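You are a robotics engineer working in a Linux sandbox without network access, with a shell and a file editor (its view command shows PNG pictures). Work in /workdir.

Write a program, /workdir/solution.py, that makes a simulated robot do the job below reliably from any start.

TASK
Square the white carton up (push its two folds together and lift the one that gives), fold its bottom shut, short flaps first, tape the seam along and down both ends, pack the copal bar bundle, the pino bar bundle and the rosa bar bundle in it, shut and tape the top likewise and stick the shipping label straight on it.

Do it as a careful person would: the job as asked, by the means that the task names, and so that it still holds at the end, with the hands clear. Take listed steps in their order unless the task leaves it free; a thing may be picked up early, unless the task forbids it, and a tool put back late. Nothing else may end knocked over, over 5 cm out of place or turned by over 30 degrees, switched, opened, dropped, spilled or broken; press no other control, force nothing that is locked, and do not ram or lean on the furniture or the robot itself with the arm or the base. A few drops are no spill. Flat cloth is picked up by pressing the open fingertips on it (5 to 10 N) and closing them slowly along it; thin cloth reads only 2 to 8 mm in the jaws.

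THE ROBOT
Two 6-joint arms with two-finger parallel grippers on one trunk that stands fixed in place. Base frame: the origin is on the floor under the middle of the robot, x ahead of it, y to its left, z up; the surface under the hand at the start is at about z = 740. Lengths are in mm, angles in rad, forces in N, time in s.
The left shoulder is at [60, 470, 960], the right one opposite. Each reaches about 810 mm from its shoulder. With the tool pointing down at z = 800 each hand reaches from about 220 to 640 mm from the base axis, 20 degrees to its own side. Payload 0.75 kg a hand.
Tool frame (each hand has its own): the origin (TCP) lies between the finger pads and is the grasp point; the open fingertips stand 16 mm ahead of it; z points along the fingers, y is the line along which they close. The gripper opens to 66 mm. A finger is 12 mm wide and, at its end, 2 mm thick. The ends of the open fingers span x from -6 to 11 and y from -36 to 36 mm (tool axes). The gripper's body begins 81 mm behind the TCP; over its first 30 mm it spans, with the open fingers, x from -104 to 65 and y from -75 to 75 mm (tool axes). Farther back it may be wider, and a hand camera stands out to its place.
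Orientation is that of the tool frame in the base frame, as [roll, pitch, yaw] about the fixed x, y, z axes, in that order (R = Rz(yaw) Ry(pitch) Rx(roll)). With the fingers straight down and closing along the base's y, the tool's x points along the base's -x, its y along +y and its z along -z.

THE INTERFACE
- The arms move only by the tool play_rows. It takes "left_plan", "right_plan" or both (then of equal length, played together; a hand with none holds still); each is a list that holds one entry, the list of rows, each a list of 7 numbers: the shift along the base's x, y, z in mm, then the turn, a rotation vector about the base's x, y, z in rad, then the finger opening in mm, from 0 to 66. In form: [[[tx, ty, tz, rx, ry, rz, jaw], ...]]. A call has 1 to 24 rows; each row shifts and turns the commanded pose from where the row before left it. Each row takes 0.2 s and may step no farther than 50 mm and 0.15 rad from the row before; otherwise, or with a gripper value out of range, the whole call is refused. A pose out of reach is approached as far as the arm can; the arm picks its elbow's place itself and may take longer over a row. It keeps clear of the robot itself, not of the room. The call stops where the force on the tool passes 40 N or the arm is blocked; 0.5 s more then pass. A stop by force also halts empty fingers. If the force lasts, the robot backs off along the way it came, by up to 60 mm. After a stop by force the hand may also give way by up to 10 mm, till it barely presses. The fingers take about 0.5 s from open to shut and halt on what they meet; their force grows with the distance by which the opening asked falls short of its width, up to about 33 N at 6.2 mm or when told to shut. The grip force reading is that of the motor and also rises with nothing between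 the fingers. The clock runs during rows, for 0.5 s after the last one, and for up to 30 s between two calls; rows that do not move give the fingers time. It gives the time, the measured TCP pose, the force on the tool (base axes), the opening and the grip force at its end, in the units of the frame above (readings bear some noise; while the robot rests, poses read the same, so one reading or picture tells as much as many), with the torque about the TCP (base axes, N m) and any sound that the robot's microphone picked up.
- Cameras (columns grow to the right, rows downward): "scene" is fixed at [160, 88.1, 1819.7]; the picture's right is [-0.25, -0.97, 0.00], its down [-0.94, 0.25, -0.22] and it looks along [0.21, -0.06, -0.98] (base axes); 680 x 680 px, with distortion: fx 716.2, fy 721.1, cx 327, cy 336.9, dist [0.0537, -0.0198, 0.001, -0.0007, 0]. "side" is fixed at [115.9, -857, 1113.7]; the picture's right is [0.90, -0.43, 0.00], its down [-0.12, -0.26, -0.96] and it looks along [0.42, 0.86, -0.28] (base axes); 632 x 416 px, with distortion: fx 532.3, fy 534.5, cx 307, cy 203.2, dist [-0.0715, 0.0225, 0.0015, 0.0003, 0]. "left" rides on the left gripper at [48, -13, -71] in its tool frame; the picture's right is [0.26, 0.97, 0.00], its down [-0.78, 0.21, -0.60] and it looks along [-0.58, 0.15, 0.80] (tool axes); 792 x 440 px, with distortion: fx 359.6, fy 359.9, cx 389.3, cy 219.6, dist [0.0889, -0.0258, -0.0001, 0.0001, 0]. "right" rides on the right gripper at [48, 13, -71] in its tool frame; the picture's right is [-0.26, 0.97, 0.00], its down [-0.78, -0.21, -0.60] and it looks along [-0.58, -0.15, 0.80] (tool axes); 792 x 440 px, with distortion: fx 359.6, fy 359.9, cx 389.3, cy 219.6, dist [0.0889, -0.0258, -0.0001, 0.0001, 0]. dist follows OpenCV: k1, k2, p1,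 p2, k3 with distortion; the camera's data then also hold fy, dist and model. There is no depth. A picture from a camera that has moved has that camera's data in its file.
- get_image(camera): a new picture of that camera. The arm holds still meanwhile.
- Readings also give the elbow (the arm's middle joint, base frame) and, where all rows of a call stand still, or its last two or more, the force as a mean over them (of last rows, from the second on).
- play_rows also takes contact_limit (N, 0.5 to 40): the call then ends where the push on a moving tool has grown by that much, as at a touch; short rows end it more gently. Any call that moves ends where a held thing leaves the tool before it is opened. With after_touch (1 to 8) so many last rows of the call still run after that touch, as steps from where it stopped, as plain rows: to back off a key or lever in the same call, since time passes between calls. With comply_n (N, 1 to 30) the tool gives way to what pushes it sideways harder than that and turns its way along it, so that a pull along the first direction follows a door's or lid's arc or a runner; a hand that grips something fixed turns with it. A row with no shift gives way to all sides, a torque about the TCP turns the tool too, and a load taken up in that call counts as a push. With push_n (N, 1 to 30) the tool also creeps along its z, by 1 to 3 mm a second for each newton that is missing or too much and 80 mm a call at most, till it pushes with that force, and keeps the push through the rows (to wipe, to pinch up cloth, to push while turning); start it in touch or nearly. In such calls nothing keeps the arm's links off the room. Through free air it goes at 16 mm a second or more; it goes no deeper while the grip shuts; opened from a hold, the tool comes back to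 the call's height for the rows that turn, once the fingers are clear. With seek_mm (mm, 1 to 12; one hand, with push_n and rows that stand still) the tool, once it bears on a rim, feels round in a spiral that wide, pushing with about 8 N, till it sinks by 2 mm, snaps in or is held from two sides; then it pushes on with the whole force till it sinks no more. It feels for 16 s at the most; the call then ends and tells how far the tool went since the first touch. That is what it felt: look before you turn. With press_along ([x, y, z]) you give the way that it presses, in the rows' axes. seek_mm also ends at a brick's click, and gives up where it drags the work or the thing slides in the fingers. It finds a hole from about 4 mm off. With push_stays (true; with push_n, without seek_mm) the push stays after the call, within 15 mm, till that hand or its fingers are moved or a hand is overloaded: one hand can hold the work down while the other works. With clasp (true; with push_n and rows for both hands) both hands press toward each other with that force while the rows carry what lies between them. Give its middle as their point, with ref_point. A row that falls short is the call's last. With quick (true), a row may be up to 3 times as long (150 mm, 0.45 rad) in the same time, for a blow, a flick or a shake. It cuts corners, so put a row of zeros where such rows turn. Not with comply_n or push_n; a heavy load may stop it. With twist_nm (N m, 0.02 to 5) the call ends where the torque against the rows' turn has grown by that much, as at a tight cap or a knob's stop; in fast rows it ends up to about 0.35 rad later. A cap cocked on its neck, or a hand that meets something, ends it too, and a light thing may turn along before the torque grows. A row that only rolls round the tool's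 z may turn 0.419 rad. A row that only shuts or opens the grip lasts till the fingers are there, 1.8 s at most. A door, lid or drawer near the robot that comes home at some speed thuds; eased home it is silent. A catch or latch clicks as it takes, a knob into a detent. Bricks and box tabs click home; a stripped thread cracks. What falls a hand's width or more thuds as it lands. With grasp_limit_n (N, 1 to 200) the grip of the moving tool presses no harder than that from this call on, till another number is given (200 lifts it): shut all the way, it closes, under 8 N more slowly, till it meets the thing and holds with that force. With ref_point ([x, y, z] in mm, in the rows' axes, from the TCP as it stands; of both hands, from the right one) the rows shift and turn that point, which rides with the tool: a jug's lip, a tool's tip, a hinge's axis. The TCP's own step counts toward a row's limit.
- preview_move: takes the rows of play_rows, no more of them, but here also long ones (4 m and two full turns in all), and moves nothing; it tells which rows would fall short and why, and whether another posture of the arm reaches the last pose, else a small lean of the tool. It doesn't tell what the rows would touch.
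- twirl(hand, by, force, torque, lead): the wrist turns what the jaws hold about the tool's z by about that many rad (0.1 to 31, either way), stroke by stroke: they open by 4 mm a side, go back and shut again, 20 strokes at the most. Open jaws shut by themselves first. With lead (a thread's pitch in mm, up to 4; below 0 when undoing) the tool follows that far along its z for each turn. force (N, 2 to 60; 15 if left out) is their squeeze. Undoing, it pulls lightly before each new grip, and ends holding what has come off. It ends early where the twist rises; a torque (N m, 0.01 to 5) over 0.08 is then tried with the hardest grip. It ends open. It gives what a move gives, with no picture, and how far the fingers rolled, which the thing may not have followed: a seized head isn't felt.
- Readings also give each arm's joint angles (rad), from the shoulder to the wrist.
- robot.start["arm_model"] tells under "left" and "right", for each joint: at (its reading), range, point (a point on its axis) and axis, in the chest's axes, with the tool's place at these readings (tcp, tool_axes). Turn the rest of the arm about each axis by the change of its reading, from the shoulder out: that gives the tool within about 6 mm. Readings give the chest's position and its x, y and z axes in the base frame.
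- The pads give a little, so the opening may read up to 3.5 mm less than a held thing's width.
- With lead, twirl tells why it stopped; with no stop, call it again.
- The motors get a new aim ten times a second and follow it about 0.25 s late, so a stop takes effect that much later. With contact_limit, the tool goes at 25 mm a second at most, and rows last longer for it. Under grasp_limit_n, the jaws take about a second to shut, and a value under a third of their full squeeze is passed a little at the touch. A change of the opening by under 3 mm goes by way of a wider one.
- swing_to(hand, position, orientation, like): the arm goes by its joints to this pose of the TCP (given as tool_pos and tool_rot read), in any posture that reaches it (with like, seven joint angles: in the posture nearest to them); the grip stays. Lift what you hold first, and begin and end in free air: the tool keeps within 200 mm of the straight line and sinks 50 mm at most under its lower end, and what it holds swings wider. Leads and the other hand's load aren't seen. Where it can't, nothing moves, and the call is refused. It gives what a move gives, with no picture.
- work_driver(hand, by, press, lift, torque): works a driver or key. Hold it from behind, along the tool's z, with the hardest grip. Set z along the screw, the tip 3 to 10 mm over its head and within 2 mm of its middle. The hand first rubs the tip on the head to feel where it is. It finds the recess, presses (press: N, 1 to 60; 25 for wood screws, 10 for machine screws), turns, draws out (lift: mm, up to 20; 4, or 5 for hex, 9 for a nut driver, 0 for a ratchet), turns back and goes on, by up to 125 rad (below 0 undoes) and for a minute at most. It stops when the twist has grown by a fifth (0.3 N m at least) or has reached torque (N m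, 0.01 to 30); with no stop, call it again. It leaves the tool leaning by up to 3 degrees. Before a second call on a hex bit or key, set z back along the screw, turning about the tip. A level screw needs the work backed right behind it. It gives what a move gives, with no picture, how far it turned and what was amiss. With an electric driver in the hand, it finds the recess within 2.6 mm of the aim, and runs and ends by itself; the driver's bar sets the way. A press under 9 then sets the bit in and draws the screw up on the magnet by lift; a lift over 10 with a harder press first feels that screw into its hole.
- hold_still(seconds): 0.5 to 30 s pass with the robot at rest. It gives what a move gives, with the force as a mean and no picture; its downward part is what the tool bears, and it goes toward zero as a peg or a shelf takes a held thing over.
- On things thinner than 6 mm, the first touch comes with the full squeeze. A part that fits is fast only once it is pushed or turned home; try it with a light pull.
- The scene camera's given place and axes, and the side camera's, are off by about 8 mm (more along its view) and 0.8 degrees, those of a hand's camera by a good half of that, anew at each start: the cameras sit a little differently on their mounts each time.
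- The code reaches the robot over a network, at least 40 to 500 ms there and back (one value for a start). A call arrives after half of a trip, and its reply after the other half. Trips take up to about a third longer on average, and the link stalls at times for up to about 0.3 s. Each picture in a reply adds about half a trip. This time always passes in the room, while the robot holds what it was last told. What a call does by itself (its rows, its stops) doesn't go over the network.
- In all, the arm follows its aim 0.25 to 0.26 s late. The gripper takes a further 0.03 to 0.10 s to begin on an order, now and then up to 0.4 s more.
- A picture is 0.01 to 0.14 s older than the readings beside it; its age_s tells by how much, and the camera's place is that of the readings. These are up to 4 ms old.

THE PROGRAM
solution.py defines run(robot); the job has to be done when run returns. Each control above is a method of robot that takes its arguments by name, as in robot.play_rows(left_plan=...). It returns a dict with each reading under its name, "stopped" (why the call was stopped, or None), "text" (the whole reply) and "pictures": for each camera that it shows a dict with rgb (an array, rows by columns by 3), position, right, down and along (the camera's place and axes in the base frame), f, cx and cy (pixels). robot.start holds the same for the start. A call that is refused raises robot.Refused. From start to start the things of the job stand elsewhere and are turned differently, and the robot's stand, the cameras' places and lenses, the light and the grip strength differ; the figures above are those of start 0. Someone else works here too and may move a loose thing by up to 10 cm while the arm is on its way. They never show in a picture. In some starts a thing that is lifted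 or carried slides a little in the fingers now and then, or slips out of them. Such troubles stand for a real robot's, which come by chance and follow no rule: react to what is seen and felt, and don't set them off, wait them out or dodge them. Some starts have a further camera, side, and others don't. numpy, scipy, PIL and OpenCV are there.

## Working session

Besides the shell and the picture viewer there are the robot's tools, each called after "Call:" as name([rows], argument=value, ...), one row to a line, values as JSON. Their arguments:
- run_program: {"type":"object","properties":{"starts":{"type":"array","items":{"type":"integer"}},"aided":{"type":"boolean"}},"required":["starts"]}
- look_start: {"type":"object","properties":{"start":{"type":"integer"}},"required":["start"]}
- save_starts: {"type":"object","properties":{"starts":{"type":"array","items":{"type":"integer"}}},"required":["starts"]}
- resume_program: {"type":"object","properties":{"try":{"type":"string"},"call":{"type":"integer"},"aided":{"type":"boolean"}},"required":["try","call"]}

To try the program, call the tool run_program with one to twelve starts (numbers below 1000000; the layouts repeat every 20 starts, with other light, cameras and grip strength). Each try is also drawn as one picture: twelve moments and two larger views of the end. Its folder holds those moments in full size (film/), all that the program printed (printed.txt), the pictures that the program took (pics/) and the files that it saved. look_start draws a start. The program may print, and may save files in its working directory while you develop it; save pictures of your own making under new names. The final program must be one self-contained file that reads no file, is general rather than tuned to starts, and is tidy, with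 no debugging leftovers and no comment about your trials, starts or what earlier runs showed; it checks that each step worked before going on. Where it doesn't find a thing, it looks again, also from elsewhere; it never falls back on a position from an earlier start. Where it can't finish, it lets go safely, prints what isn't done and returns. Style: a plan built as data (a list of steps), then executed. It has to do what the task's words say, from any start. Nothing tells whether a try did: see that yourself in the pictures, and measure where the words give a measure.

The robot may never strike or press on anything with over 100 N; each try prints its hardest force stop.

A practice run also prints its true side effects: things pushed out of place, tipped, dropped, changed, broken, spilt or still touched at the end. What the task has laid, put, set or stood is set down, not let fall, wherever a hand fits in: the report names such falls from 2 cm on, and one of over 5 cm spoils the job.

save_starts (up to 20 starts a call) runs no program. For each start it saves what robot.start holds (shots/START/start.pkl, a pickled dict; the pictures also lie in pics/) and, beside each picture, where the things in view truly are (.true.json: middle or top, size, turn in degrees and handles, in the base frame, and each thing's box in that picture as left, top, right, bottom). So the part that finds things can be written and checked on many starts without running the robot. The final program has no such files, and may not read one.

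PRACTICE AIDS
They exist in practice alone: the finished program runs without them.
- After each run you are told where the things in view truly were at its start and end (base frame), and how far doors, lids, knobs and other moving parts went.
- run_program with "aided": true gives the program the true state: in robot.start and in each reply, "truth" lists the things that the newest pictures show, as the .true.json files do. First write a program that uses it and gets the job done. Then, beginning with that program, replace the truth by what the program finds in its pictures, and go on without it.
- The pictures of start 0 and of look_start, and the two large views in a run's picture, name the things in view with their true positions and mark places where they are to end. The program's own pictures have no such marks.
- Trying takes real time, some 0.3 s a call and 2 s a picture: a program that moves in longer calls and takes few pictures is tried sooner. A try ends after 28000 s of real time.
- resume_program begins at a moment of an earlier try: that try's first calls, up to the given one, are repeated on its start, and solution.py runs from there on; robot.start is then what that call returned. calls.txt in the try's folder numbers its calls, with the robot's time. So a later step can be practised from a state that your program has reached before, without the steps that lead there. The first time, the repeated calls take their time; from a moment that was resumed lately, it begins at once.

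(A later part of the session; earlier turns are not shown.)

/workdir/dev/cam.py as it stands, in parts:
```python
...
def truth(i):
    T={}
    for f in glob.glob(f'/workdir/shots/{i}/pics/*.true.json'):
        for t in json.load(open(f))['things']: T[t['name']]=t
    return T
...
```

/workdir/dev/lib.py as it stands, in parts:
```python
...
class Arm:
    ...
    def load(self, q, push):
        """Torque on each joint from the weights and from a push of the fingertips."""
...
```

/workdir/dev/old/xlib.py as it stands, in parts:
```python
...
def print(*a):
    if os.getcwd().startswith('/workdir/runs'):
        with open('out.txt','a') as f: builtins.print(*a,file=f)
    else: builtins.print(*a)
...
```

```bash
cd /workdir/dev; cat src/00_head.py src/10_arm.py src/30_rig.py
```

```text
"""Erect, pack, seal and label a folding carton with two arms.

Lengths are in mm and poses are (position, rotation matrix) in the base frame.
The job is the list of steps PLAN at the end of the file; run() executes it.
"""
import itertools

import cv2
import numpy as np
from scipy import ndimage
from scipy.optimize import least_squares
from scipy.spatial.transform import Rotation

X, Y, Z = np.eye(3)
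TABLE = 740.0


class Trouble(Exception):
    """A step did not have its effect."""


# ---------------------------------------------------------------- geometry

def vec(*a):
    return np.array(a[0] if len(a) == 1 else a, float)


def norm(v):
    return np.linalg.norm(v, axis=-1)


def unit(v):
    return vec(v) / norm(v)[..., None]


def sin(deg):
    return np.sin(np.radians(deg))


def cos(deg):
    return np.cos(np.radians(deg))


def heading(deg):
    return vec(cos(deg), sin(deg), 0)


def yaw_of(v):
    return float(np.degrees(np.arctan2(v[1], v[0])))


def wrap(deg, period=360):
    return (deg + period / 2) % period - period / 2


def spin(rotvec):
    return Rotation.from_rotvec(rotvec).as_matrix()


def rotvec(R):
    return Rotation.from_matrix(R).as_rotvec()


def turn(axis, deg):
    return spin(unit(axis) * np.radians(deg))


def frame(z, x):
    """The rotation with this z axis whose x axis lies nearest to x."""
    z = unit(z)
    x = unit(vec(x) - z * (z @ x))
    return np.stack([x, np.cross(z, x), z], 1)


def about_y(a):
    return vec([np.cos(a), 0, np.sin(a)], [0, 1, 0], [-np.sin(a), 0, np.cos(a)])


def about_z(a):
    return vec([np.cos(a), -np.sin(a), 0], [np.sin(a), np.cos(a), 0], [0, 0, 1])


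# ---------------------------------------------------------------- arms

UPPER_ARM = vec(59.55, 0, 300)
FOREARM = 300.0
HAND = 199.8
TIP = 16.0
REACH = 598.0
JOINT_MIN = vec(-3.0, -1.7, 0.06, -3.0, 0.12, -3.02)
JOINT_MAX = vec(3.0, 1.19, 3.05, 3.0, 2.16, 3.02)
FRICTION = vec(3, 5, 5, 6, 4.5, 7) / 1000             # rad by which a joint stops short
LOAD_FRICTION = vec(0, 2.3, 1.2, 0, 0, 0) / 1000      # and more, per N m that it carries
COMPLIANCE = vec(5, 3.9, 1.7, 11, 4.5, 15) / 1000     # rad by which a joint yields per N m


class Arm:
    """Kinematics of one arm, with the joint offsets found by calibration."""

    def __init__(self, name, side):
        self.name = name
        self.side = side
        self.shoulder = vec(60, 470 * side, 960)
        self.offsets = np.zeros(6)   # true joint angles minus their readings
        self.read = None             # joint readings
        self.aim = None              # pose that the robot is being told
        self.goal = None             # true pose that the hand is meant to have
        self.lead = np.zeros(6)      # way in which each joint last moved
        self.trim = np.zeros(6)
        self.jaw = 66.0
        self.push = np.zeros(3)      # force that the fingertips are meant to exert
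        self.carried = 0.0, Z        # weight in the hand and its place in the tool frame

    def chain(self, q):
        """A point and the direction of each joint axis, and the tool pose."""
        s = -self.side
        upper = about_z(s * q[0]) @ about_y(q[1])
        elbow = self.shoulder + upper @ UPPER_ARM
        fore = upper @ about_y(q[2]) @ about_z(s * q[3])
        wrist = elbow + FOREARM * fore[:, 2]
        R = fore @ about_y(q[4]) @ about_z(s * q[5])
        points = vec(self.shoulder, self.shoulder, elbow, wrist, wrist, wrist)
        axes = vec(s * Z, upper[:, 1], upper[:, 1], s * fore[:, 2], fore[:, 1], s * R[:, 2])
        return points, axes, (wrist + HAND * R[:, 2], R)

    def fk(self, q):
        return self.chain(q)[2]

    def ik(self, p, R):
        s = -self.side
        w = p - HAND * R[:, 2] - self.shoulder
        upper, d = norm(UPPER_ARM), np.clip(norm(w), 50, 605)
        pan, dip = np.arctan2(w[1], w[0]), np.arctan2(norm(w[:2]), w[2])
        lift = dip - np.arccos((upper**2 + d**2 - FOREARM**2) / (2 * upper * d))
        lift -= np.arctan2(UPPER_ARM[0], UPPER_ARM[2])
        fore = dip + np.arccos((FOREARM**2 + d**2 - upper**2) / (2 * FOREARM * d))
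        M = (about_z(pan) @ about_y(fore)).T @ R
        return vec(s * pan, lift, fore - lift, s * np.arctan2(M[1, 2], M[0, 2]),
                   np.arccos(np.clip(M[2, 2], -1, 1)), s * np.arctan2(M[2, 1], -M[2, 0]))

    def slack(self, p, R):
        """How far a pose lies inside the arm's range, roughly in mm."""
        q = self.ik(p, R) - self.offsets
        stretch = norm(p - HAND * R[:, 2] - self.shoulder)
        return min(REACH - stretch, 300 * np.minimum(q - JOINT_MIN, JOINT_MAX - q).min())

    def load(self, q, push):
        """Torque on each joint from the weights and from a push of the fingertips."""
        points, axes, (p, R) = self.chain(q)
        shoulder, elbow, wrist = points[1:4]
        forces = ((2, -7.8 * Z, 0.3 * shoulder + 0.7 * elbow), (3, -7.4 * Z, 0.35 * elbow + 0.65 * wrist),
                  (6, -7.3 * Z, wrist + R @ vec(-10, 0, 95)), (6, -push, p + TIP * R[:, 2]),
                  (6, -self.carried[0] * Z, p + R @ self.carried[1]))
        return sum((np.cross(at - points, force) * axes).sum(1) * (np.arange(6) < joints)
                   for joints, force, at in forces) / 1000

    @property
    def pose(self):
        return self.fk(self.read + self.offsets)

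    @property
    def tip(self):
        p, R = self.pose
        return p + TIP * R[:, 2]

    def aim_for(self, p, R, push):
        """Take on a new goal; give the aim that makes up for the joints' friction and give."""
        q = self.ik(p, R)
        self.lead = np.clip(self.lead + (q - self.ik(*self.goal)) / 0.0015, -1, 1)
        self.goal, self.push = (p, R), push
        load = self.load(q, push)
        friction = FRICTION + LOAD_FRICTION * np.abs(load)
        return self.fk(q - self.offsets + self.trim + friction * self.lead - COMPLIANCE * load)


# ---------------------------------------------------------------- the robot

NO_PUSH = np.zeros(3)


class Way:
    """A waypoint of one hand: the TCP at p, or the fingertips at tip, or a shift by.

    Turn and jaw stay as they are if left out; the push ends unless it is given again.
    """

    def __init__(self, p=None, R=None, jaw=None, tip=None, by=None, push=NO_PUSH, rows=1):
        self.p, self.R, self.jaw, self.tip, self.by = p, R, jaw, tip, by
        self.push, self.rows = push, rows

    def after(self, p, R, jaw, push):
        R = R if self.R is None else self.R
        if self.p is not None:
            p = self.p
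        if self.tip is not None:
            p = self.tip - TIP * R[:, 2]
        if self.by is not None:
            p = p + self.by
        return p, R, jaw if self.jaw is None else self.jaw, push if self.push is None else self.push


def stay(rows=1, jaw=None):
    return Way(jaw=jaw, push=None, rows=rows)


class Rig:
    """The robot, moved and read in true coordinates."""

    def __init__(self, robot):
        self.robot = robot
        self.left, self.right = self.arms = Arm("left", 1), Arm("right", -1)
        self.fixed_cameras = [c for c in ("scene", "side") if c in robot.start["pictures"]]
        self.camera_errors = {}
        self.take(robot.start)
        self.rest_here()

    def take(self, reply):
        for arm in self.arms:
            R = Rotation.from_euler("xyz", reply[arm.name + "_tool_rot"]).as_matrix()
            arm.read = arm.ik(vec(reply[arm.name + "_tool_pos"]), R)
            arm.width = reply[arm.name + "_gripper_width"]
            arm.force = vec(reply[arm.name + "_wrist_force"])

    def rest_here(self):
        for arm in self.arms:
            arm.aim, arm.goal, arm.push = arm.fk(arm.read), arm.pose, NO_PUSH

    def call(self, control, **arguments):
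        reply = getattr(self.robot, control)(**arguments)
        self.take(reply)
        return reply

    def look(self, camera):
        picture = self.robot.get_image(camera=camera)["pictures"][camera]
        view = View(camera, picture, getattr(self, camera, None))
        return view.correct(self.camera_errors.get(camera, np.zeros(6)))

    def swing(self, arm, p, R):
        """Go to a pose by an absolute command, which also makes the aim known."""
        arm.aim = arm.aim_for(p, R, NO_PUSH)
        self.call("swing_to", hand=arm.name, position=arm.aim[0].tolist(),
                  orientation=Rotation.from_matrix(arm.aim[1]).as_euler("xyz").tolist(),
                  like=np.insert(arm.ik(*arm.aim), 2, 0).tolist())

    def play(self, paths, **options):
        """Follow {arm: [(p, R, jaw, push), ...]}, one entry a row."""
        for arm, path in paths.items():
            if min(arm.slack(*station[:2]) for station in path) < min(0, arm.slack(*arm.goal) - 1):
                raise Trouble(f"the {arm.name} hand cannot reach there")
        rows = []
        for stations in zip(*paths.values()):
            steps = []
            for arm, (p, R, jaw, push) in zip(paths, stations):
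                old, arm.aim, arm.jaw = arm.aim, arm.aim_for(p, R, push), jaw
                steps.append(np.r_[arm.aim[0] - old[0], rotvec(arm.aim[1] @ old[1].T), jaw])
            steps = vec(steps)
            parts = int(max(norm(steps[:, :3]).max() / 49, norm(steps[:, 3:6]).max() / 0.148)) + 1
            steps[:, :6] /= parts
            rows += [steps] * parts
        for first in range(0, len(rows), 24):
            plans = {arm.name + "_plan": [vec(rows[first:first + 24])[:, k].tolist()]
                     for k, arm in enumerate(paths)}
            reply = self.call("play_rows", **plans, **options)
            if reply["stopped"] or any("out of reach" in key for key in reply):
                self.rest_here()
                raise Trouble(f"a move was cut short ({reply['stopped'] or 'out of reach'})")

    def go(self, ways, speed=150, **options):
        """Move through {arm: [Way, ...]} in straight lines, the hands in step (speed in mm/s)."""
        paths = {arm: [(*arm.goal, arm.jaw, arm.push)] for arm in ways}
        for leg in itertools.zip_longest(*ways.values(), fillvalue=stay()):
            ends = [(path[-1], way.after(*path[-1])) for path, way in zip(paths.values(), leg)]
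            span = max(max(norm(b[0] - a[0]), 220 * norm(rotvec(b[1] @ a[1].T))) for a, b in ends)
            count = max(int(np.ceil(span / (0.2 * speed))), *(way.rows for way in leg))
            for path, (a, b) in zip(paths.values(), ends):
                path += [(a[0] + t * (b[0] - a[0]), spin(t * rotvec(b[1] @ a[1].T)) @ a[1],
                          b[2], a[3] + t * (b[3] - a[3])) for t in np.arange(1, count + 1) / count]
        self.play({arm: path[1:] for arm, path in paths.items()}, **options)

    def travel(self, ways):
        """Move to {arm: Way} through free air, turning the joints evenly."""
        ends = {arm: way.after(*arm.goal, arm.jaw, NO_PUSH) for arm, way in ways.items()}
        joints = {arm: (arm.ik(*arm.goal), arm.ik(*end[:2])) for arm, end in ends.items()}
        count = int(max(norm((b - a) * [1.3, 1.3, 1, 0.8, 1, 0.8]) for a, b in joints.values()) / 0.13) + 2
        paths = {arm: [] for arm in ways}
        for arm, (a, b) in joints.items():
            for t in np.arange(1, count + 1) / count:
                p, R = arm.fk(a + t * (b - a))
                p[2] = max(p[2], arm.goal[0][2] + t * (ends[arm][0][2] - arm.goal[0][2]))
                paths[arm].append((p, R, *ends[arm][2:]))
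        self.play(paths)

    def settle(self, *arms):
        """Trim away what the free hands still miss their goals by."""
        self.go({arm: [stay()] for arm in arms})
        for arm in arms:
            miss = arm.ik(*arm.goal) - arm.offsets - arm.read
            off = np.abs(miss) > 0.0015
            arm.trim += miss * off
            arm.lead = np.where(off, np.sign(miss), arm.lead)
        self.go({arm: [stay(2)] for arm in arms})

    def feel_down(self, arms, depth=9):
        """Lower the hands bit by bit till they rest on something; give their tips' heights."""
        heights = {}
        for _ in range(int(depth / 1.5)):
            self.go({arm: [Way(by=-1.5 * Z)] for arm in arms if arm not in heights})
            for arm in arms:
                lag = arm.pose[0][2] - arm.goal[0][2]
                if arm.force[2] + 2 * lag > 12 and arm.force[2] > 4:
                    heights.setdefault(arm, arm.tip[2])
            if len(heights) == len(arms):
                break
        return [heights.get(arm, arm.tip[2]) for arm in arms]
```

```bash
cd /workdir/dev; cat src/20_cam.py src/50_start.py harness.py aid.py mk.py
```

```text
# ---------------------------------------------------------------- cameras

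class View:
    """A picture and the place from which it was taken."""

    def __init__(self, name, picture, arm):
        self.name, self.arm = name, arm
        self.rgb = np.ascontiguousarray(picture["rgb"], np.uint8)
        self.K = vec([picture["f"], 0, picture["cx"]],
                     [0, picture.get("fy", picture["f"]), picture["cy"]], [0, 0, 1])
        self.dist = vec(picture.get("dist", [0] * 5))
        self.p = vec(picture["position"])
        self.R = frame(picture["along"], picture["right"])
        self.mount = self.p, self.R
        if arm:
            self.read = arm.read
            p, R = arm.fk(arm.read)
            self.mount = R.T @ (self.p - p), R.T @ self.R

    def correct(self, error):
        """Apply the camera's mounting error and its arm's joint offsets."""
        self.p, self.R = self.mount[0] + error[:3], spin(error[3:]) @ self.mount[1]
        if self.arm:
            p, R = self.arm.fk(self.read + self.arm.offsets)
            self.p, self.R = p + R @ self.p, R @ self.R
        return self

    def bearings(self, pixels):
        n = cv2.undistortPoints(vec(pixels).reshape(-1, 1, 2), self.K, self.dist)[:, 0]
        return unit(np.c_[n, np.ones(len(n))])

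    def project(self, points):
        c = (points - self.p) @ self.R
        depth = np.maximum(c[..., 2], 1e-3)
        x, y = c[..., 0] / depth, c[..., 1] / depth
        k1, k2, p1, p2, k3 = self.dist
        r2 = np.minimum(x * x + y * y, 2.5)
        s = 1 + r2 * (k1 + r2 * (k2 + r2 * k3)) + 2 * np.clip(p1 * y + p2 * x, -0.1, 0.1)
        return np.stack([x * s + p2 * r2, y * s + p1 * r2], -1) * self.K.diagonal()[:2] + self.K[:2, 2]


def features(view):
    grey = cv2.cvtColor(view.rgb, cv2.COLOR_RGB2GRAY)
    grey = cv2.resize(grey, None, fx=2, fy=2, interpolation=cv2.INTER_CUBIC)
    keys, looks = cv2.SIFT_create(1500, contrastThreshold=0.015).detectAndCompute(grey, None)
    if len(keys) < 20:
        return None
    pixels = vec([k.pt for k in keys]) / 2 - 0.375
    return view.bearings(pixels), np.sqrt(looks / looks.sum(1, keepdims=True))


def shared_rays(a, b):
    """Bearings of the features that two pictures have in common."""
    score = a[1] @ b[1].T
    best = score.argmax(1)
    second, first = np.partition(score, -2, axis=1)[:, -2:].T
    keep = (1 - first < 0.56 * (1 - second)) & (score.argmax(0)[best] == np.arange(len(best)))
    ra, rb = a[0][keep], b[0][best[keep]]
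    if len(ra) < 15:
        return None
    _, agree = cv2.findEssentialMat(ra[:, :2] / ra[:, 2:], rb[:, :2] / rb[:, 2:], np.eye(3),
                                    cv2.RANSAC, 0.99, 1 / 400)
    if agree is None or np.count_nonzero(agree) < 14:
        return None
    pick = np.flatnonzero(agree)
    pick = pick[::len(pick) // 60 + 1]
    return ra[pick], rb[pick]


def fit_errors(views, arms):
    """Find the joint offsets and camera errors that make the rays of all views meet.

    Sets the arms' offsets; gives the errors by camera and the median miss in rad.
    """
    found = [features(v) for v in views]
    pairs = [(i, j, shared_rays(found[i], found[j]))
             for i, j in itertools.combinations(range(len(views)), 2) if found[i] and found[j]]
    pairs = [(np.full(len(r[0]), i), np.full(len(r[0]), j), *r) for i, j, r in pairs if r]
    if len(pairs) < len(views):
        raise Trouble("the pictures have too little in common")
    i, j, ra, rb = (np.concatenate(column) for column in zip(*pairs))
    names = sorted({v.name for v in views})
    joint_spread = vec(20, 5, 5, 40, 40, 40) / 1000

    def errors(x):
        for arm, z in zip(arms, x.reshape(-1, 6)):
            arm.offsets = z * joint_spread
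        on_hand = [arm.name for arm in arms]
        return {n: z * np.repeat([3, 0.006] if n in on_hand else [10, 0.012], 3)
                for n, z in zip(names, x.reshape(-1, 6)[len(arms):])}

    def misses(x):
        e = errors(x)
        p = vec([v.correct(e[v.name]).p for v in views])
        R = vec([v.R for v in views])
        a, b = np.einsum("nij,nj->ni", R[i], ra), np.einsum("nij,nj->ni", R[j], rb)
        na, nb = np.cross(p[j] - p[i], a), np.cross(p[j] - p[i], b)
        return (na * b).sum(1) / np.hypot(norm(na), norm(nb))

    x = np.zeros(6 * (len(arms) + len(names)))
    for scale in (0.06, 0.02, 0.008, 0.003, 0.0015, 0.001, 0.001, 0.001):
        r = misses(x)
        J = np.stack([(misses(x + 1e-4 * e) - r) / 1e-4 for e in np.eye(len(x))], 1)
        w = 0.1 / (scale**2 + r**2)
        x -= np.linalg.solve(J.T @ (J * w[:, None]) + np.eye(len(x)), J.T @ (r * w) + x)
    return errors(x), float(np.median(np.abs(misses(x))))


# ---------------------------------------------------------------- steps

DOWN = frame(-Z, -X)
WORK_MIDDLE = vec(560, -110, 780)
SURVEY = ((460, 160, 1080, 30), (260, 320, 1000, -10), (260, 140, 1100, -170),
          (340, 240, 1020, -100), (450, 300, 950, -120), (280, 480, 960, -40))


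def gaze(arm, p, target, roll):
    """The tool rotation at p that shows the target in the hand's camera, beside the fingers."""
    R = frame(target - p, -Z) @ turn(Z, roll * arm.side)
    return R @ frame(vec(-0.35, 0.09 * arm.side, 0.93), X).T


def parked(arm):
    return vec(320, 500 * arm.side, 1060), DOWN


def calibrate(job):
    """Look at the bench from several postures and find the errors of joints and cameras."""
    rig, views = job.rig, []
    for arm in rig.arms:
        rig.swing(arm, vec(380, 200 * arm.side - 40, 1060), DOWN)
    for x, y, z, roll in SURVEY:
        places = {arm: vec(x, y * arm.side - 40, z) for arm in rig.arms}
        rig.travel({arm: Way(p, gaze(arm, p, WORK_MIDDLE, roll), 66) for arm, p in places.items()})
        rig.call("hold_still", seconds=0.5)
        views += [rig.look(arm.name) for arm in rig.arms]
    rig.travel({arm: Way(*parked(arm)) for arm in rig.arms})
    views += [rig.look(camera) for camera in rig.fixed_cameras]
    goals = [arm.ik(*arm.goal) - arm.offsets for arm in rig.arms]
    rig.camera_errors, miss = fit_errors(views, rig.arms)
    for arm, q in zip(rig.arms, goals):
        arm.goal = arm.fk(q + arm.offsets)
    if miss > 0.002:
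        raise Trouble("the pictures do not agree")


# ================================================================ DEV HARNESS
import os, pickle, time, builtins, glob, traceback
np.set_printoptions(suppress=True,precision=1,linewidth=220)
T0=time.time()
def log(*a):
    if os.getcwd().startswith('/workdir/runs'):
        with open('out.txt','a') as f: builtins.print(*a,file=f)
    else: builtins.print(*a)
I=lambda v:np.round(v).astype(int)
class Spy:
    def __init__(s,robot): s.r=robot; s.start=robot.start; s.Refused=robot.Refused; s.n=0; s.truth={}; s.time=s.start.get('time',0); s.note(s.start)
    def note(s,r):
        s.time=r.get('time',s.time)
        for t in r.get('truth',[]): s.truth[t['name'].replace('white carton ','')]=dict(t,n=s.n)
    def __getattr__(s,k):
        def f(**a):
            r=getattr(s.r,k)(**a); s.n+=1; s.note(r); return r
        return f
class DevRig(Rig):
    verbose=False
    def call(s,control,**a):
        r=Rig.call(s,control,**a); s.reply=r
        ext={k:v for k,v in r.items() if not k.startswith(('left_','right_','chest','text','time','truth','pictures','stopped in','stops so')) and v and 'joints allow' not in k}
        if ext or s.verbose: s.say(control[:5],ext or '')
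        with open('log.pkl','ab') as f: pickle.dump(dict(n=s.robot.n,time=r['time'],control=control,args=a,truth=dict(s.robot.truth),arms={x.name:dict(vars(x),trim=x.trim.copy(),torque=r[x.name+'_ft_torque']) for x in s.arms}),f)
        return r
    def look(s,c):
        v=Rig.look(s,c)
        with open('views.pkl','ab') as f: pickle.dump(dict(n=s.robot.n,name=c,p=v.p,R=v.R,K=v.K,dist=v.dist,truth=dict(s.robot.truth),arms={x.name:dict(vars(x)) for x in s.arms}),f)
        return v
    def say(s,tag,*x,arms=None):
        log(f"#{s.robot.n} {s.robot.time:.0f}s {tag}",*[f"| {a.name[0]} {I(a.tip)} e{I(a.pose[0]-a.goal[0])} r{I(np.degrees(rotvec(a.pose[1]@a.goal[1].T)))} F{I(a.force)} w{a.width:.0f}" for a in arms or s.arms],*x)
    def thing(s,n):
        t=s.robot.truth.get(n)
        if t: log('   ',n,{k:t[k] for k in ('centre','yaw','tilt','foot_top_z','handles') if k in t},'' if t['n']==s.robot.n else 'OLD')
    def carton(s,*arms,tag=''):
        T=s.robot.truth; n=s.robot.n; o=f'#{n} {tag}'
        for a in arms: o+=f" {a.name[0]}{I(a.tip)} e{I(a.pose[0]-a.goal[0])} F{I(a.force)}"
        if 'white carton' not in T: return log(o)
        f=lambda e:' '.join(str(int(T[k+' '+e+' flap']['now'])) if T.get(k+' '+e+' flap',{}).get('n')==n else '-' for k in('left','right','front','back'))
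        c,u,k=true_box(s); w=max((T[k] for k in('left wall','right wall') if k in T),key=lambda t:t['n'])['now']
        log(o,f"box{I(c)} y{yaw_of(u):.0f} k{np.degrees(np.arcsin(np.clip(k[2],-1,1))):.0f} wall {w:.0f} bot({f('bottom')}) top({f('top')})"); return w
def freeze(o):
    if isinstance(o,Arm): return ('ARM',o.name)
    if isinstance(o,View): return None
    if type(o).__name__ in globals() and hasattr(o,'__dict__') and not isinstance(o,np.ndarray): return ('OBJ',type(o).__name__,{k:freeze(v) for k,v in vars(o).items() if k!='rig'})
    if type(o) is dict: return {k:freeze(v) for k,v in o.items()}
    if type(o) is list: return [freeze(v) for v in o]
    return o
def thaw(o,rig):
    if type(o) is tuple and len(o)>1 and isinstance(o[0],str):
        if o[0]=='ARM': return getattr(rig,o[1])
        if o[0]=='OBJ':
            c=globals()[o[1]]; x=c.__new__(c); x.__dict__.update(thaw(o[2],rig)); return x
    if type(o) is dict: return {k:thaw(v,rig) for k,v in o.items()}
    if type(o) is list: return [thaw(v,rig) for v in o]
    return o
def mark(job,name):
    rig=job.rig; sp=rig.robot
    pickle.dump(dict(n=sp.n,truth=sp.truth,arms=[vars(a) for a in rig.arms],rig=dict(fixed_cameras=rig.fixed_cameras,camera_errors=rig.camera_errors),job=freeze(job)),open(f'mark_{name}.pkl','wb'))
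    log(f'== {name} call {sp.n} t={sp.time:.0f} real={time.time()-T0:.0f}')
def dev_job(robot):
    sp=Spy(robot)
    if not RESUME: return Job(DevRig(sp))
    m=pickle.load(open(RESUME,'rb')); rig=DevRig.__new__(DevRig); rig.robot=sp; rig.left,rig.right=rig.arms=Arm('left',1),Arm('right',-1)
    for a,d in zip(rig.arms,m['arms']): a.__dict__.update(d)
    rig.__dict__.update(m['rig']); sp.n=m['n']; sp.truth=m['truth']; job=Job(rig); job.__dict__.update(thaw(m['job'],rig).__dict__); return job
if 'Job' not in globals():
    class Job:
        def __init__(s,rig): s.rig=rig
def run(robot):
    job=dev_job(robot)
    try: experiment(job,job.rig,job.rig.left,job.rig.right)
    except Exception as e: log('EXC',repr(e),[f'{f.name}:{f.line[:70]}' for f in traceback.extract_tb(e.__traceback__)[1:] if f.name not in('go','play')]); job.rig.say('FAIL'); job.rig.carton()
def readlog(run,name='log.pkl'):
    out=[]
    with open(glob.glob(f'/workdir/runs/{run}*/{name}')[0] if '_' not in run else f'/workdir/runs/{run}/{name}','rb') as f:
        while True:
            try: out.append(pickle.load(f))
            except EOFError: return out
def true_flat(g):
    c=g.robot.truth['white carton']; u=heading(c['yaw']); return vec(*c['centre'][:2],TABLE),u,np.cross(Z,u)
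def true_box(g):
    """centre, long axis, tube axis (to the top) from the freshest truth"""
    T=g.robot.truth; n=max(t['n'] for k,t in T.items() if 'wall' in k or 'flap' in k); F={k:t for k,t in T.items() if t['n']==n}; M={}
    for s,(a,b) in dict(left=(-106.8,0),right=(106.8,0),front=(0,-66.8),back=(0,66.8)).items():
        k=s+' wall' if s!='front' else 'white carton'
        if k in F: M[(a,0,b)]=F[k]['centre']
        for e,sg in(('top',1),('bottom',-1)):
            if f'{s} {e} flap' in F: M[(a,sg*(44 if a else 48),b)]=F[f'{s} {e} flap']['pivot']
    if max((T[k] for k in('left wall','right wall') if k in T),key=lambda t:t['n'])['now']<60: return true_flat(g)
    m,p=vec(list(M)),vec(list(M.values())); Q=Rotation.align_vectors(p-p.mean(0),m-m.mean(0))[0].as_matrix()
    return p.mean(0)-Q@m.mean(0),Q[:,0],Q[:,1]
def true_stand(g):
    c,u,k=true_box(g); u=unit(u*[1,1,0]); u=u*np.sign(u@vec(1,-1,0)); return vec(c[0],c[1],TABLE),u,np.cross(Z,u)
def leaning(toward,tilt,x):
    return frame(toward*sin(tilt)-Z*cos(tilt),x)
#!/usr/bin/env python3
# mk.py exp.py [RUN mark]  -> builds solution.py (and dev/lib.py)
import sys,glob,pickle,py_compile,os,time
os.chdir('/workdir/dev'); a=sys.argv[1:]; R=None
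src=''.join(open(f).read() for f in sorted(glob.glob('src/*.py')))
if len(a)>1:
    R=glob.glob(f'/workdir/runs/{a[1]}{"" if "_" in a[1] else "*"}/mark_{a[2]}.pkl')[0]; print('resume',R.split('/')[3],'call',pickle.load(open(R,'rb'))['n'])
lib=src+f'RESUME={R!r}\n'+open('harness.py').read()+open('aid.py').read()
open('lib.py','w').write(lib)
if a: open('../solution.py','w').write(lib+open(a[0]).read()); py_compile.compile('../solution.py',doraise=True)
print(time.strftime('%d %H:%M'))
```

```bash
cd /workdir/dev; cat e21.py e23.py e27.py; cat o dry.py show.py cam.py
```

```text
def experiment(job,g,L,R):
    for a,P,z in ((R,vec(440,-370,TABLE),-Z*cos(25)+X*sin(25)),(L,vec(420,330,TABLE),-Z*cos(35)-Y*sin(35)),(L,vec(225,20,TABLE),-Z*cos(25)-X*sin(25))):
        Q=frame(z,-X)
        g.travel({a:Way(tip=P+Z*130,R=Q,jaw=0)}); g.go({a:[Way(tip=P+Z*12)]})
        for h in np.arange(5,-8,-1.5):
            g.go({a:[Way(tip=P+Z*h)]},speed=15)
            if a.force[2]>12: break
        g.verbose=True; r=unit((P-a.shoulder)*[1,1,0]); t=np.cross(Z,r)
        for d in (-Z,-Z+t*5,-Z+t*10,-Z-t*5,-Z-t*10,-Z,-Z+r*2,-Z-r*2,-Z*2.5,Z*10):
            try: g.go({a:[Way(tip=P+Z*h+d),Way()]},speed=30)
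            except Trouble: pass
        g.verbose=False; g.go({a:[Way(by=Z*130)]})
    g.travel({L:Way(vec(350,200,950),DOWN)})
    o,u,v=true_flat(g); g.carton(); P=o+u*65+Z*12
    g.travel({R:Way(tip=P+Z*100,R=frame(-Z,-v),jaw=66)}); g.go({R:[Way(tip=P+Z*10)]}); g.verbose=True
    g.go({R:[Way(tip=P-Z*5),Way()]},speed=30); g.carton()
    g.go({R:[Way(tip=P-Z*5+[-40,-20,0],R=turn(Z,-20)@frame(-Z,-v)),Way()]},speed=60); g.carton()
    g.go({R:[Way(tip=P-Z*5+[-20,-30,0],R=turn(Z,-2)@frame(-Z,-v)),Way()]},speed=60); g.carton()
    g.go({R:[Way(by=Z*80)]}); g.carton(); mark(job,'flat')
def experiment(job,g,L,R):
    o,u,v=true_flat(g); o=o-v*15
    QL,QR=leaning(u,33,-v),leaning(-u,25,-v); A=o-u*107; C=o+u*237
    g.travel({L:Way(tip=A-u*7+Z*90,R=QL,jaw=0),R:Way(tip=C+u*7+Z*90,R=QR,jaw=0)})
    g.go({L:[Way(tip=A-u*7+Z*16),Way(by=-Z*12,rows=3)],R:[Way(tip=C+u*7+Z*16),Way(by=-Z*12)]})
    A[2],C[2]=g.feel_down([L,R]); g.carton(L,R); C[2]+=5.5
    g.go({L:[Way(tip=A-u*7+Z*.7),Way(tip=A+u*2+Z*.7),stay()],R:[Way(tip=C+u*7),Way(tip=C-u*2)]},speed=15); g.carton(L,R)
    g.go({L:[Way(tip=A,push=u*24-Z*5,rows=5)],R:[Way(tip=C,push=-u*24)]},speed=25); g.carton(L,R)
    arc=lambda a,fu,fz:Way(tip=C+u*130*(cos(a)-1)+Z*130*(sin(a)-sin(2)),push=-u*fu-Z*fz)
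    g.go({R:[arc(10,24,-2),stay()]},speed=25); g.carton(R)
    g.go({R:[arc(20,14,-2),arc(32,10,-2)],L:[Way(push=u*14-Z*5),Way(push=u*10-Z*5)]},speed=40); assert g.carton(L,R)>15
    g.go({R:[arc(45,9,0),arc(60,8,2),arc(72,7,6),arc(84,5,14)],L:[Way(push=u*f-Z*4) for f in(9,8,6,2)]},speed=50); g.carton(R)
    g.go({L:[Way(by=Z*35-u*12),Way(by=Z*130-u*110)]}); g.carton(R)
    g.go({R:[arc(98,3,14),arc(110,1,13),arc(122,0,12),arc(134,0,11),stay()]},speed=50); g.carton(R)
    g.call('hold_still',seconds=8)
    g.go({R:[arc(120,0,8),arc(105,0,5),arc(97,0,0),Way(by=u*8+Z*25)]},speed=60); assert g.carton()>80; mark(job,'square')
    o,u,v=true_flat(g); P=o-v*18+Z*108
    QL,QR=leaning(u,72,-Z),leaning(-u,80,-Z)
    g.travel({L:Way(tip=P-u*135+Z*70,R=QL,jaw=0),R:Way(tip=P+u*135+Z*70,R=QR,jaw=36)})
    g.go({L:[Way(tip=P-u*122)],R:[Way(tip=P+u*122)]})
    def both(P,a,f=7):
        return Way(tip=P-u*110,push=u*f),Way(tip=P+u*110,R=turn(u,-a)@leaning(-u,90-10*cos(a),-Z),push=-u*f)
    def run2(ws,**k): g.go(dict(zip((L,R),zip(*ws))),**k); g.carton(L,R)
    run2([both(P,0,0),both(P,0),both(P,0)],speed=30)
    run2([both(P+Z*25,0),both(P+Z*55,15)],speed=60)
    run2([both(P+Z*h+v*a*0.65,a) for h,a in((75,30),(85,45),(80,60),(65,75),(40,90))],speed=90)
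    P=P+v*58.5+Z*23
    run2([both(P,90),both(P,90,0)],speed=30)
    g.go({L:[Way(by=-u*20),Way(by=Z*130-u*80)],R:[Way(by=u*20),Way(by=Z*160+u*30)]}); g.carton(); assert true_box(g)[2][2]<-0.9; mark(job,'stand')
    g.look('scene'); o,u,v=true_stand(g); log(o,u)
    grip=lambda o,u,h:dict(tip=o-np.cross(Z,u)*66.8+Z*h,R=frame(-Z,-u))
    g.travel({R:Way(**grip(o,u,290),jaw=36)})
    g.go({R:[Way(**grip(o,u,146)),stay(3,jaw=0)]},speed=120); g.carton(R)
    o2,u2=vec(365,-170,TABLE),heading(-22)
    g.go({R:[Way(by=Z*12),Way(**grip(o2,u2,158)),Way(**grip(o2,u2,146),rows=3),stay(3,jaw=30)]},speed=100); g.carton(R)
    g.go({R:[Way(by=Z*110)]}); g.look('scene'); o,u,v=true_stand(g); log(o,u); mark(job,'placed')
    for d in (u,-u):
        H=o+d*106.8+Z*157; Q=frame(-Z,-v); F=lambda s,h:Way(tip=H-d*s+Z*h,R=Q,jaw=0)
        g.go({R:[F(-20,95),F(-13,58)]})
        for s,h in((8,40),(30,18),(38,3),(38,60),(38,3),(28,-22),(36,3),(36,70)):
            g.go({R:[F(s,h),stay()]},speed=45); g.carton(R)
    g.look('scene'); g.carton(); mark(job,'short')
def experiment(job,g,L,R):
    o,u,v=true_flat(g); P=o-v*34+Z*69
    QL,QR=leaning(u,60,-Z),leaning(-u,55,-Z)
    g.travel({L:Way(tip=P-u*150+Z*100,R=QL,jaw=0),R:Way(tip=P+u*150+Z*100,R=QR,jaw=0)})
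    g.go({L:[Way(tip=P-u*128)],R:[Way(tip=P+u*135)]}); g.carton()
    def both(P,a,f=11):
        return Way(tip=P-u*111,R=QL@turn(Z,-a),push=u*f),Way(tip=P+u*111,R=QR@turn(Z,a),push=-u*f)
    def run2(ws,**k): g.go(dict(zip((L,R),zip(*ws))),**k); g.carton(L,R)
    run2([both(P,0,0),both(P,0),both(P,0)],speed=30)
    run2([both(P+Z*108+v*30,0)]*3,speed=80)
    run2([both(P+Z*108+v*30,28)]*2,speed=90)
    P=P+v*30+Z*78
    run2([both(P,28),both(P,28,0),both(P,28,-5)],speed=30)
    g.go({L:[Way(by=-u*20),Way(by=Z*130-u*80)],R:[Way(by=u*20),Way(by=Z*160+u*30)]}); g.carton(); assert true_box(g)[2][2]<-0.9; mark(job,'stand')
    g.look('scene'); o,u,v=true_stand(g); log(o,u)
    grip=lambda o,u,h:dict(tip=o-np.cross(Z,u)*66.8+Z*h,R=frame(-Z,-u))
    g.travel({R:Way(**grip(o,u,290),jaw=36)})
    g.go({R:[Way(**grip(o,u,146)),stay(3,jaw=0)]},speed=120); g.carton(R)
    o2,u2=vec(365,-170,TABLE),heading(-22)
    g.go({R:[Way(by=Z*12),Way(**grip(o2,u2,158)),Way(**grip(o2,u2,146),rows=3),stay(3,jaw=30)]},speed=100); g.carton(R)
    g.go({R:[Way(by=Z*110)]}); g.look('scene'); o,u,v=true_stand(g); log(o,u); mark(job,'placed')
    for d in (u,-u):
        H=o+d*106.8+Z*157; Q=frame(-Z,-v); F=lambda s,h:Way(tip=H-d*s+Z*h,R=Q,jaw=0)
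        g.go({R:[F(-20,95),F(-13,58)]})
        for s,h in((8,40),(30,18),(38,3),(38,60),(38,3),(28,-22),(36,3),(36,70)):
            g.go({R:[F(s,h),stay()]},speed=45); g.carton(R)
    g.call('hold_still',seconds=10); g.look('scene'); g.carton(); mark(job,'short')
#!/bin/bash
date +%H:%M; for f in /workdir/runs/$1*/out.txt; do echo "--- $(basename $(dirname $f))"; sed 's/  */ /g; s/\[ /[/g; s/None/-/g; s/, /,/g; s/play_ //' $f | cut -c1-${2:-220}; done
# dry.py [START]: kinematic dry run of solution.py
import sys,os; sys.path.insert(0,'/workdir'); sys.path.insert(0,'/workdir/dev')
import solution as S, cam, numpy as np
os.makedirs('/tmp/dry',exist_ok=True); os.chdir('/tmp/dry'); os.system('rm -f *.pkl')
class Fake:
    class Refused(Exception): pass
    def __init__(s,a=0):
        s.start=cam.start(int(a)); s.start['truth']=list(cam.truth(int(a)).values()); s.r={k:v for k,v in s.start.items() if k not in('truth','arm_model')}; s.r['stopped']=None
    def out(s,t):
        for a in JOB.rig.arms:
            p,R=a.fk(a.ik(*a.goal)-a.offsets); s.r[a.name+'_tool_pos']=p; s.r[a.name+'_tool_rot']=S.Rotation.from_matrix(R).as_euler('xyz'); s.r[a.name+'_gripper_width']=a.jaw
        s.r['time']+=t; return dict(s.r)
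    def play_rows(s,**k): return s.out(len((k.get('left_plan') or k['right_plan'])[0])*.2+.8)
    def swing_to(s,**k): return s.out(3)
    def hold_still(s,seconds): return s.out(seconds+.3)
    def get_image(s,camera): return {'pictures':{camera:s.start['pictures'].get(camera,s.start['pictures']['scene'])}}
S.fit_errors=lambda v,a:({},0); S.DevRig.carton=S.DevRig.thing=lambda *a,**k:90
if '-v' not in sys.argv: S.DevRig.say=lambda *a,**k:None
import traceback
def play(s,paths,**k):
    for arm,path in paths.items():
        sl=[arm.slack(p,R) for p,R,*_ in path]; i=np.argmin(sl)
        if sl[i]<5: print('SLACK',round(sl[i]),arm.name,path[i][0],np.round(arm.ik(*path[i][:2]),2).tolist(),[f.line[:90] for f in traceback.extract_stack() if f.name not in('go','travel','play','settle')][-1])
    old=S.Arm.slack; S.Arm.slack=lambda *a:1; S.Rig.play(s,paths,**k); S.Arm.slack=old
S.DevRig.play=play
JOB=S.dev_job(Fake(*[a for a in sys.argv[1:] if a!='-v'])); S.experiment(JOB,JOB.rig,JOB.rig.left,JOB.rig.right); print('time',round(JOB.rig.robot.time))
import sys
from cam import *
# show.py run cols scale [filters...]
run=glob.glob(f'/workdir/runs/{sys.argv[1]}*')[0]; cols=int(sys.argv[2]); sc=float(sys.argv[3]); flt=sys.argv[4:]
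fs=[f for f in sorted(glob.glob(run+'/pics/*.png')) if '/000_' not in f and (not flt or any(x in f.split('/')[-1] for x in flt))]
if flt and flt[0]=='film': fs=sorted(glob.glob(run+'/film/*.png'))
ims=[]
for f in fs:
    im=cv2.resize(np.array(Image.open(f).convert('RGB')),None,fx=sc,fy=sc,interpolation=cv2.INTER_AREA if sc<1 else cv2.INTER_CUBIC)
    im=(255*(im/255.)**0.8).astype(np.uint8)
    cv2.putText(im,f.split('/')[-1][:-4],(4,16),0,0.5,(255,255,0),1); ims.append(im)
grid(ims,cols,'/workdir/v/a.jpg'); print(len(ims))
import numpy as np, cv2, json, pickle, glob
from PIL import Image
def project(p, P):
    P=np.asarray(P,float)
    d=P-np.asarray(p['position'])
    z=d@np.asarray(p['along']); x=d@np.asarray(p['right'])/z; y=d@np.asarray(p['down'])/z
    k1,k2,p1,p2,k3=p.get('dist',[0]*5)
    r2=x*x+y*y; r2=np.minimum(r2,2.5); s=1+k1*r2+k2*r2*r2+k3*r2**3
    xd=x*s+2*p1*x*y+p2*(r2+2*x*x); yd=y*s+p1*(r2+2*y*y)+2*p2*x*y
    uv=np.stack([p['cx']+p['f']*xd,p['cy']+p.get('fy',p['f'])*yd],-1)
    uv[z<1]=-1e4
    return uv
def ray(p,uv):
    uv=np.asarray(uv,float).reshape(-1,1,2)
    K=np.array([[p['f'],0,p['cx']],[0,p.get('fy',p['f']),p['cy']],[0,0,1]])
    n=cv2.undistortPoints(uv,K,np.asarray(p.get('dist',[0]*5),float)).reshape(-1,2)
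    return n[:,:1]*np.asarray(p['right'])+n[:,1:]*np.asarray(p['down'])+np.asarray(p['along'])
def hit(p,uv,z):
    d=ray(p,uv); o=np.asarray(p['position'])
    return o+d*((z-o[2])/d[:,2:])
def ortho(p,z=740,x=(120,800),y=(-700,500),s=1):
    xs=np.arange(x[1],x[0],-s); ys=np.arange(y[1],y[0],-s)
    P=np.stack(np.broadcast_arrays(xs[:,None],ys[None,:],z),-1)
    uv=project(p,P).astype(np.float32)
    return cv2.remap(p['rgb'],uv[...,0],uv[...,1],cv2.INTER_CUBIC)
def load(f):
    p=json.load(open(f[:-4]+'.json')); p['rgb']=np.array(Image.open(f).convert('RGB')); return p
def start(i): return pickle.load(open(f'/workdir/shots/{i}/start.pkl','rb'))
def truth(i):
    T={}
    for f in glob.glob(f'/workdir/shots/{i}/pics/*.true.json'):
        for t in json.load(open(f))['things']: T[t['name']]=t
    return T
def grid(ims,cols,out,q=88):
    h=max(i.shape[0] for i in ims); w=max(i.shape[1] for i in ims)
    rows=(len(ims)+cols-1)//cols
    W=np.zeros((rows*h,cols*w,3),np.uint8)
    for k,i in enumerate(ims):
        if i.ndim==2: i=np.stack([i]*3,-1)
        W[(k//cols)*h:(k//cols)*h+i.shape[0],(k%cols)*w:(k%cols)*w+i.shape[1]]=i
    Image.fromarray(W).save(out,quality=q)
```

View /workdir/start0/pics/000_scene.png

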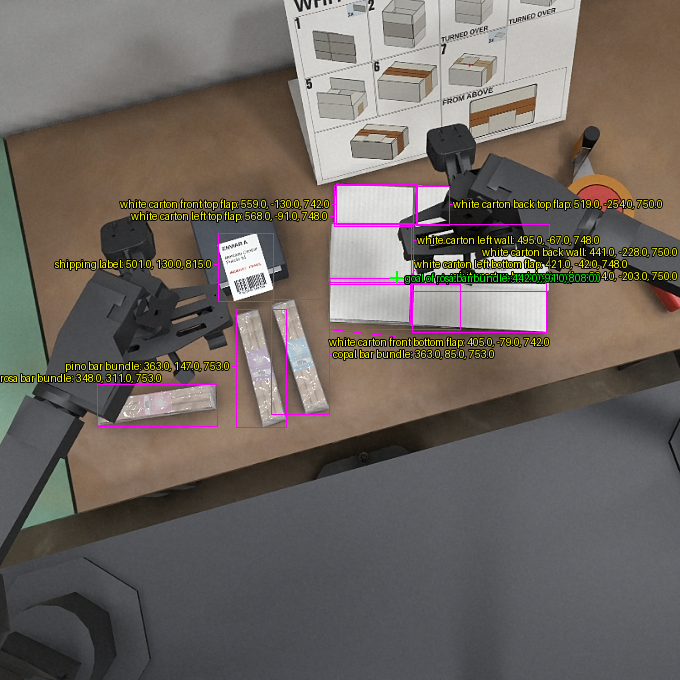

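```bash
cd /workdir; ls runs; ls runs/027*; ls runs/027*/film; cat start0/pics/000_scene.json; python3 -c "
import json
for t in json.load(open('shots/4/pics/000_scene.true.json')): print(t)" 2>&1 | cut -c1-420; ls shots/4 shots/4/pics
```

```text
002_start0
003_start2
003_start4
004_start4
005_start4
006_start4
007_start4
008_start2
009_start2
010_start2
011_start17
012_start2
013_start2
014_start2
015_start2
016_start2
017_start2
018_start2
019_start12
019_start2
020_start11
020_start4
021_start4
022_start4
023_start4
024_start4
025_start4
026_start4
027_start4
calls.txt
film
film.png
log.pkl
out.txt
printed.txt
solution.py
00_147s.png
01_156s.png
02_156s.png
03_164s.png
04_164s.png
05_176s.png
06_176s.png
07_188s.png
08_188s.png
09_199s.png
10_199s.png
11_205s.png
{"position": [160.0, 88.1, 1819.7], "right": [-0.2523, -0.9676, 0.0], "down": [-0.9439, 0.2461, -0.2204], "along": [0.2132, -0.0556, -0.9754], "f": 716.2, "cx": 327.0, "cy": 336.9, "fy": 721.1, "dist": [0.0537, -0.0198, 0.001, -0.0007, 0], "model": "radial", "age_s": 0.11}time_s
things
shots/4:
pics
start.pkl

shots/4/pics:
000_left.json
000_left.png
000_left.true.json
000_right.json
000_right.png
000_right.true.json
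000_scene.json
000_scene.png
000_scene.true.json
000_side.json
000_side.png
000_side.true.json
```

```bash
cd /workdir/dev; python3 -c "
import cam
for k,t in cam.truth(4).items(): print({a:b for a,b in t.items() if a not in('box',)})" | cut -c1-330; ./o 027; cat ../runs/027*/printed.txt | head -20; python3 show.py 027 4 0.6 film
```

```text
{'name': 'white carton', 'centre': [377.0, -93.0, 742.0], 'size': [210.0, 96.0, 4.0], 'yaw': -88.0, 'tilt': 0, 'foot_top_z': [740.0, 743.0]}
{'name': 'copal bar bundle', 'centre': [352.0, 61.0, 753.0], 'size': [34.0, 175.0, 25.0], 'yaw': -81.0, 'tilt': 0, 'foot_top_z': [740.0, 765.0]}
{'name': 'white carton inside', 'top': [335.0, -95.0, 808.0], 'size': [198.0, 118.0], 'yaw': -88.0}
{'name': 'pino bar bundle', 'centre': [299.0, 151.0, 753.0], 'size': [34.0, 175.0, 25.0], 'yaw': -110.0, 'tilt': 0, 'foot_top_z': [740.0, 765.0]}
{'name': 'rosa bar bundle', 'centre': [296.0, 290.0, 753.0], 'size': [34.0, 175.0, 25.0], 'yaw': 119.0, 'tilt': 0, 'foot_top_z': [740.0, 765.0]}
{'name': 'shipping label', 'centre': [471.0, 183.0, 815.0], 'size': [60.0, 90.0, 0.0], 'yaw': -72.0, 'tilt': 0, 'foot_top_z': [814.0, 816.0]}
{'name': 'label feeder', 'centre': [507.0, 195.0, 777.0], 'size': [120.0, 118.0, 75.0], 'yaw': -72.0, 'tilt': 0, 'foot_top_z': [740.0, 815.0]}
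{'name': 'white carton left bottom flap', 'centre': [298.0, -56.0, 748.0], 'handles': [[274.0, -78.0, 749.0]], 'moves': 'turns', 'axis': [0.04, -1.0, 0.03], 'pivot': [331.0, -55.0, 748.0], 'now': 0.0, 'shut_open': [90.0, 0.0]}
{'name': 'white carton front bottom flap', 'centre': [296.0, -96.0, 742.0], 'handles': [[270.0, -64.0, 742.0]], 'moves': 'turns', 'axis': [-0.04, 1.0, 0.0], 'pivot': [329.0, -95.0, 742.0], 'now': 0.0, 'shut_open': [90.0, 0.0]}
{'name': 'white carton left wall', 'centre': [376.0, -53.0, 748.0], 'moves': 'turns', 'axis': [-1.0, -0.04, 0.0], 'pivot': [378.0, -118.0, 748.0], 'now': 2.0, 'shut_open': [90.0, 0.0]}
{'name': 'white carton left top flap', 'centre': [453.0, -50.0, 748.0], 'handles': [[478.0, -49.0, 748.0]], 'moves': 'turns', 'axis': [-0.04, 1.0, -0.03], 'pivot': [420.0, -51.0, 748.0], 'now': 0.0, 'shut_open': [90.0, 0.0]}
{'name': 'white carton back bottom flap', 'centre': [302.0, -226.0, 750.0], 'handles': [[278.0, -261.0, 750.0]], 'moves': 'turns', 'axis': [0.04, -1.0, 0.0], 'pivot': [335.0, -225.0, 750.0], 'now': 0.0, 'shut_open': [90.0, 0.0]}
{'name': 'white carton front top flap', 'centre': [459.0, -90.0, 742.0], 'handles': [[483.0, -89.0, 742.0]], 'moves': 'turns', 'axis': [0.04, -1.0, 0.0], 'pivot': [425.0, -91.0, 742.0], 'now': 0.0, 'shut_open': [90.0, 0.0]}
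{'name': 'white carton back wall', 'centre': [383.0, -223.0, 750.0], 'moves': 'turns', 'axis': [-1.0, -0.04, 0.0], 'pivot': [387.0, -328.0, 748.0], 'now': 178.0, 'shut_open': [90.0, 0.0]}
{'name': 'white carton right bottom flap', 'centre': [307.0, -266.0, 744.0], 'handles': [[282.0, -247.0, 743.0]], 'moves': 'turns', 'axis': [-0.04, 1.0, -0.03], 'pivot': [340.0, -265.0, 744.0], 'now': -0.0, 'shut_open': [90.0, 0.0]}
{'name': 'white carton right wall', 'centre': [384.0, -263.0, 744.0], 'moves': 'turns', 'axis': [-1.0, -0.04, 0.0], 'pivot': [382.0, -198.0, 743.0], 'now': 2.0, 'shut_open': [90.0, 0.0]}
23:46
--- 027_start4
#114 box[359 -129 809] y-88 k-0 wall 91 bot(0 0 0 0) top(0 0 - 0)
#115 l[321 -23 812] e[0 -2 3] F[-2 10 3] r[328 -241 808] e[-1 2 -1] F[-2 -8 2] box[359 -128 809] y-88 k-0 wall 91 bot(0 0 0 0) top(0 0 - 0)
#116 l[347 -27 927] e[-4 -6 10] F[0 -1 -2] r[355 -235 918] e[-4 7 1] F[0 1 -3] box[382 -116 870] y-78 k-50 wall 73 bot(0 1 0 0) top(0 0 0 -)
#117 l[348 -27 929] e[-3 -7 12] F[1 0 -1] r[356 -236 919] e[-3 6 2] F[1 2 -2] box[382 -116 870] y-79 k-50 wall 73 bot(0 1 0 0) top(0 0 0 -)
#118 l[356 -17 886] e[4 3 -1] F[1 -1 1] r[361 -244 885] e[2 -1 -2] F[1 0 1] box[386 -98 806] y-74 k-0 wall 74 bot(0 1 0 0) top(0 0 - 0)
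#119 box[386 -100 806] y-74 k-0 wall 74 bot(0 1 - 0) top(0 0 - 0)
EXC AssertionError() ['experiment:g.go({L:[Way(by=-u*20),Way(by=Z*130-u*80)],R:[Way(by=u*20),Way(by=Z*16']
#119 205s FAIL | l [349 79 1017] e[2 0 0] r[0 0 0] F[0 0 -2] w0 | r [359 -292 1045] e[-1 0 -2] r[0 0 0] F[-1 1 -2] w0
#119 box[386 -100 806] y-74 k-0 wall 74 bot(0 1 - 0) top(0 0 - 0)
12
```

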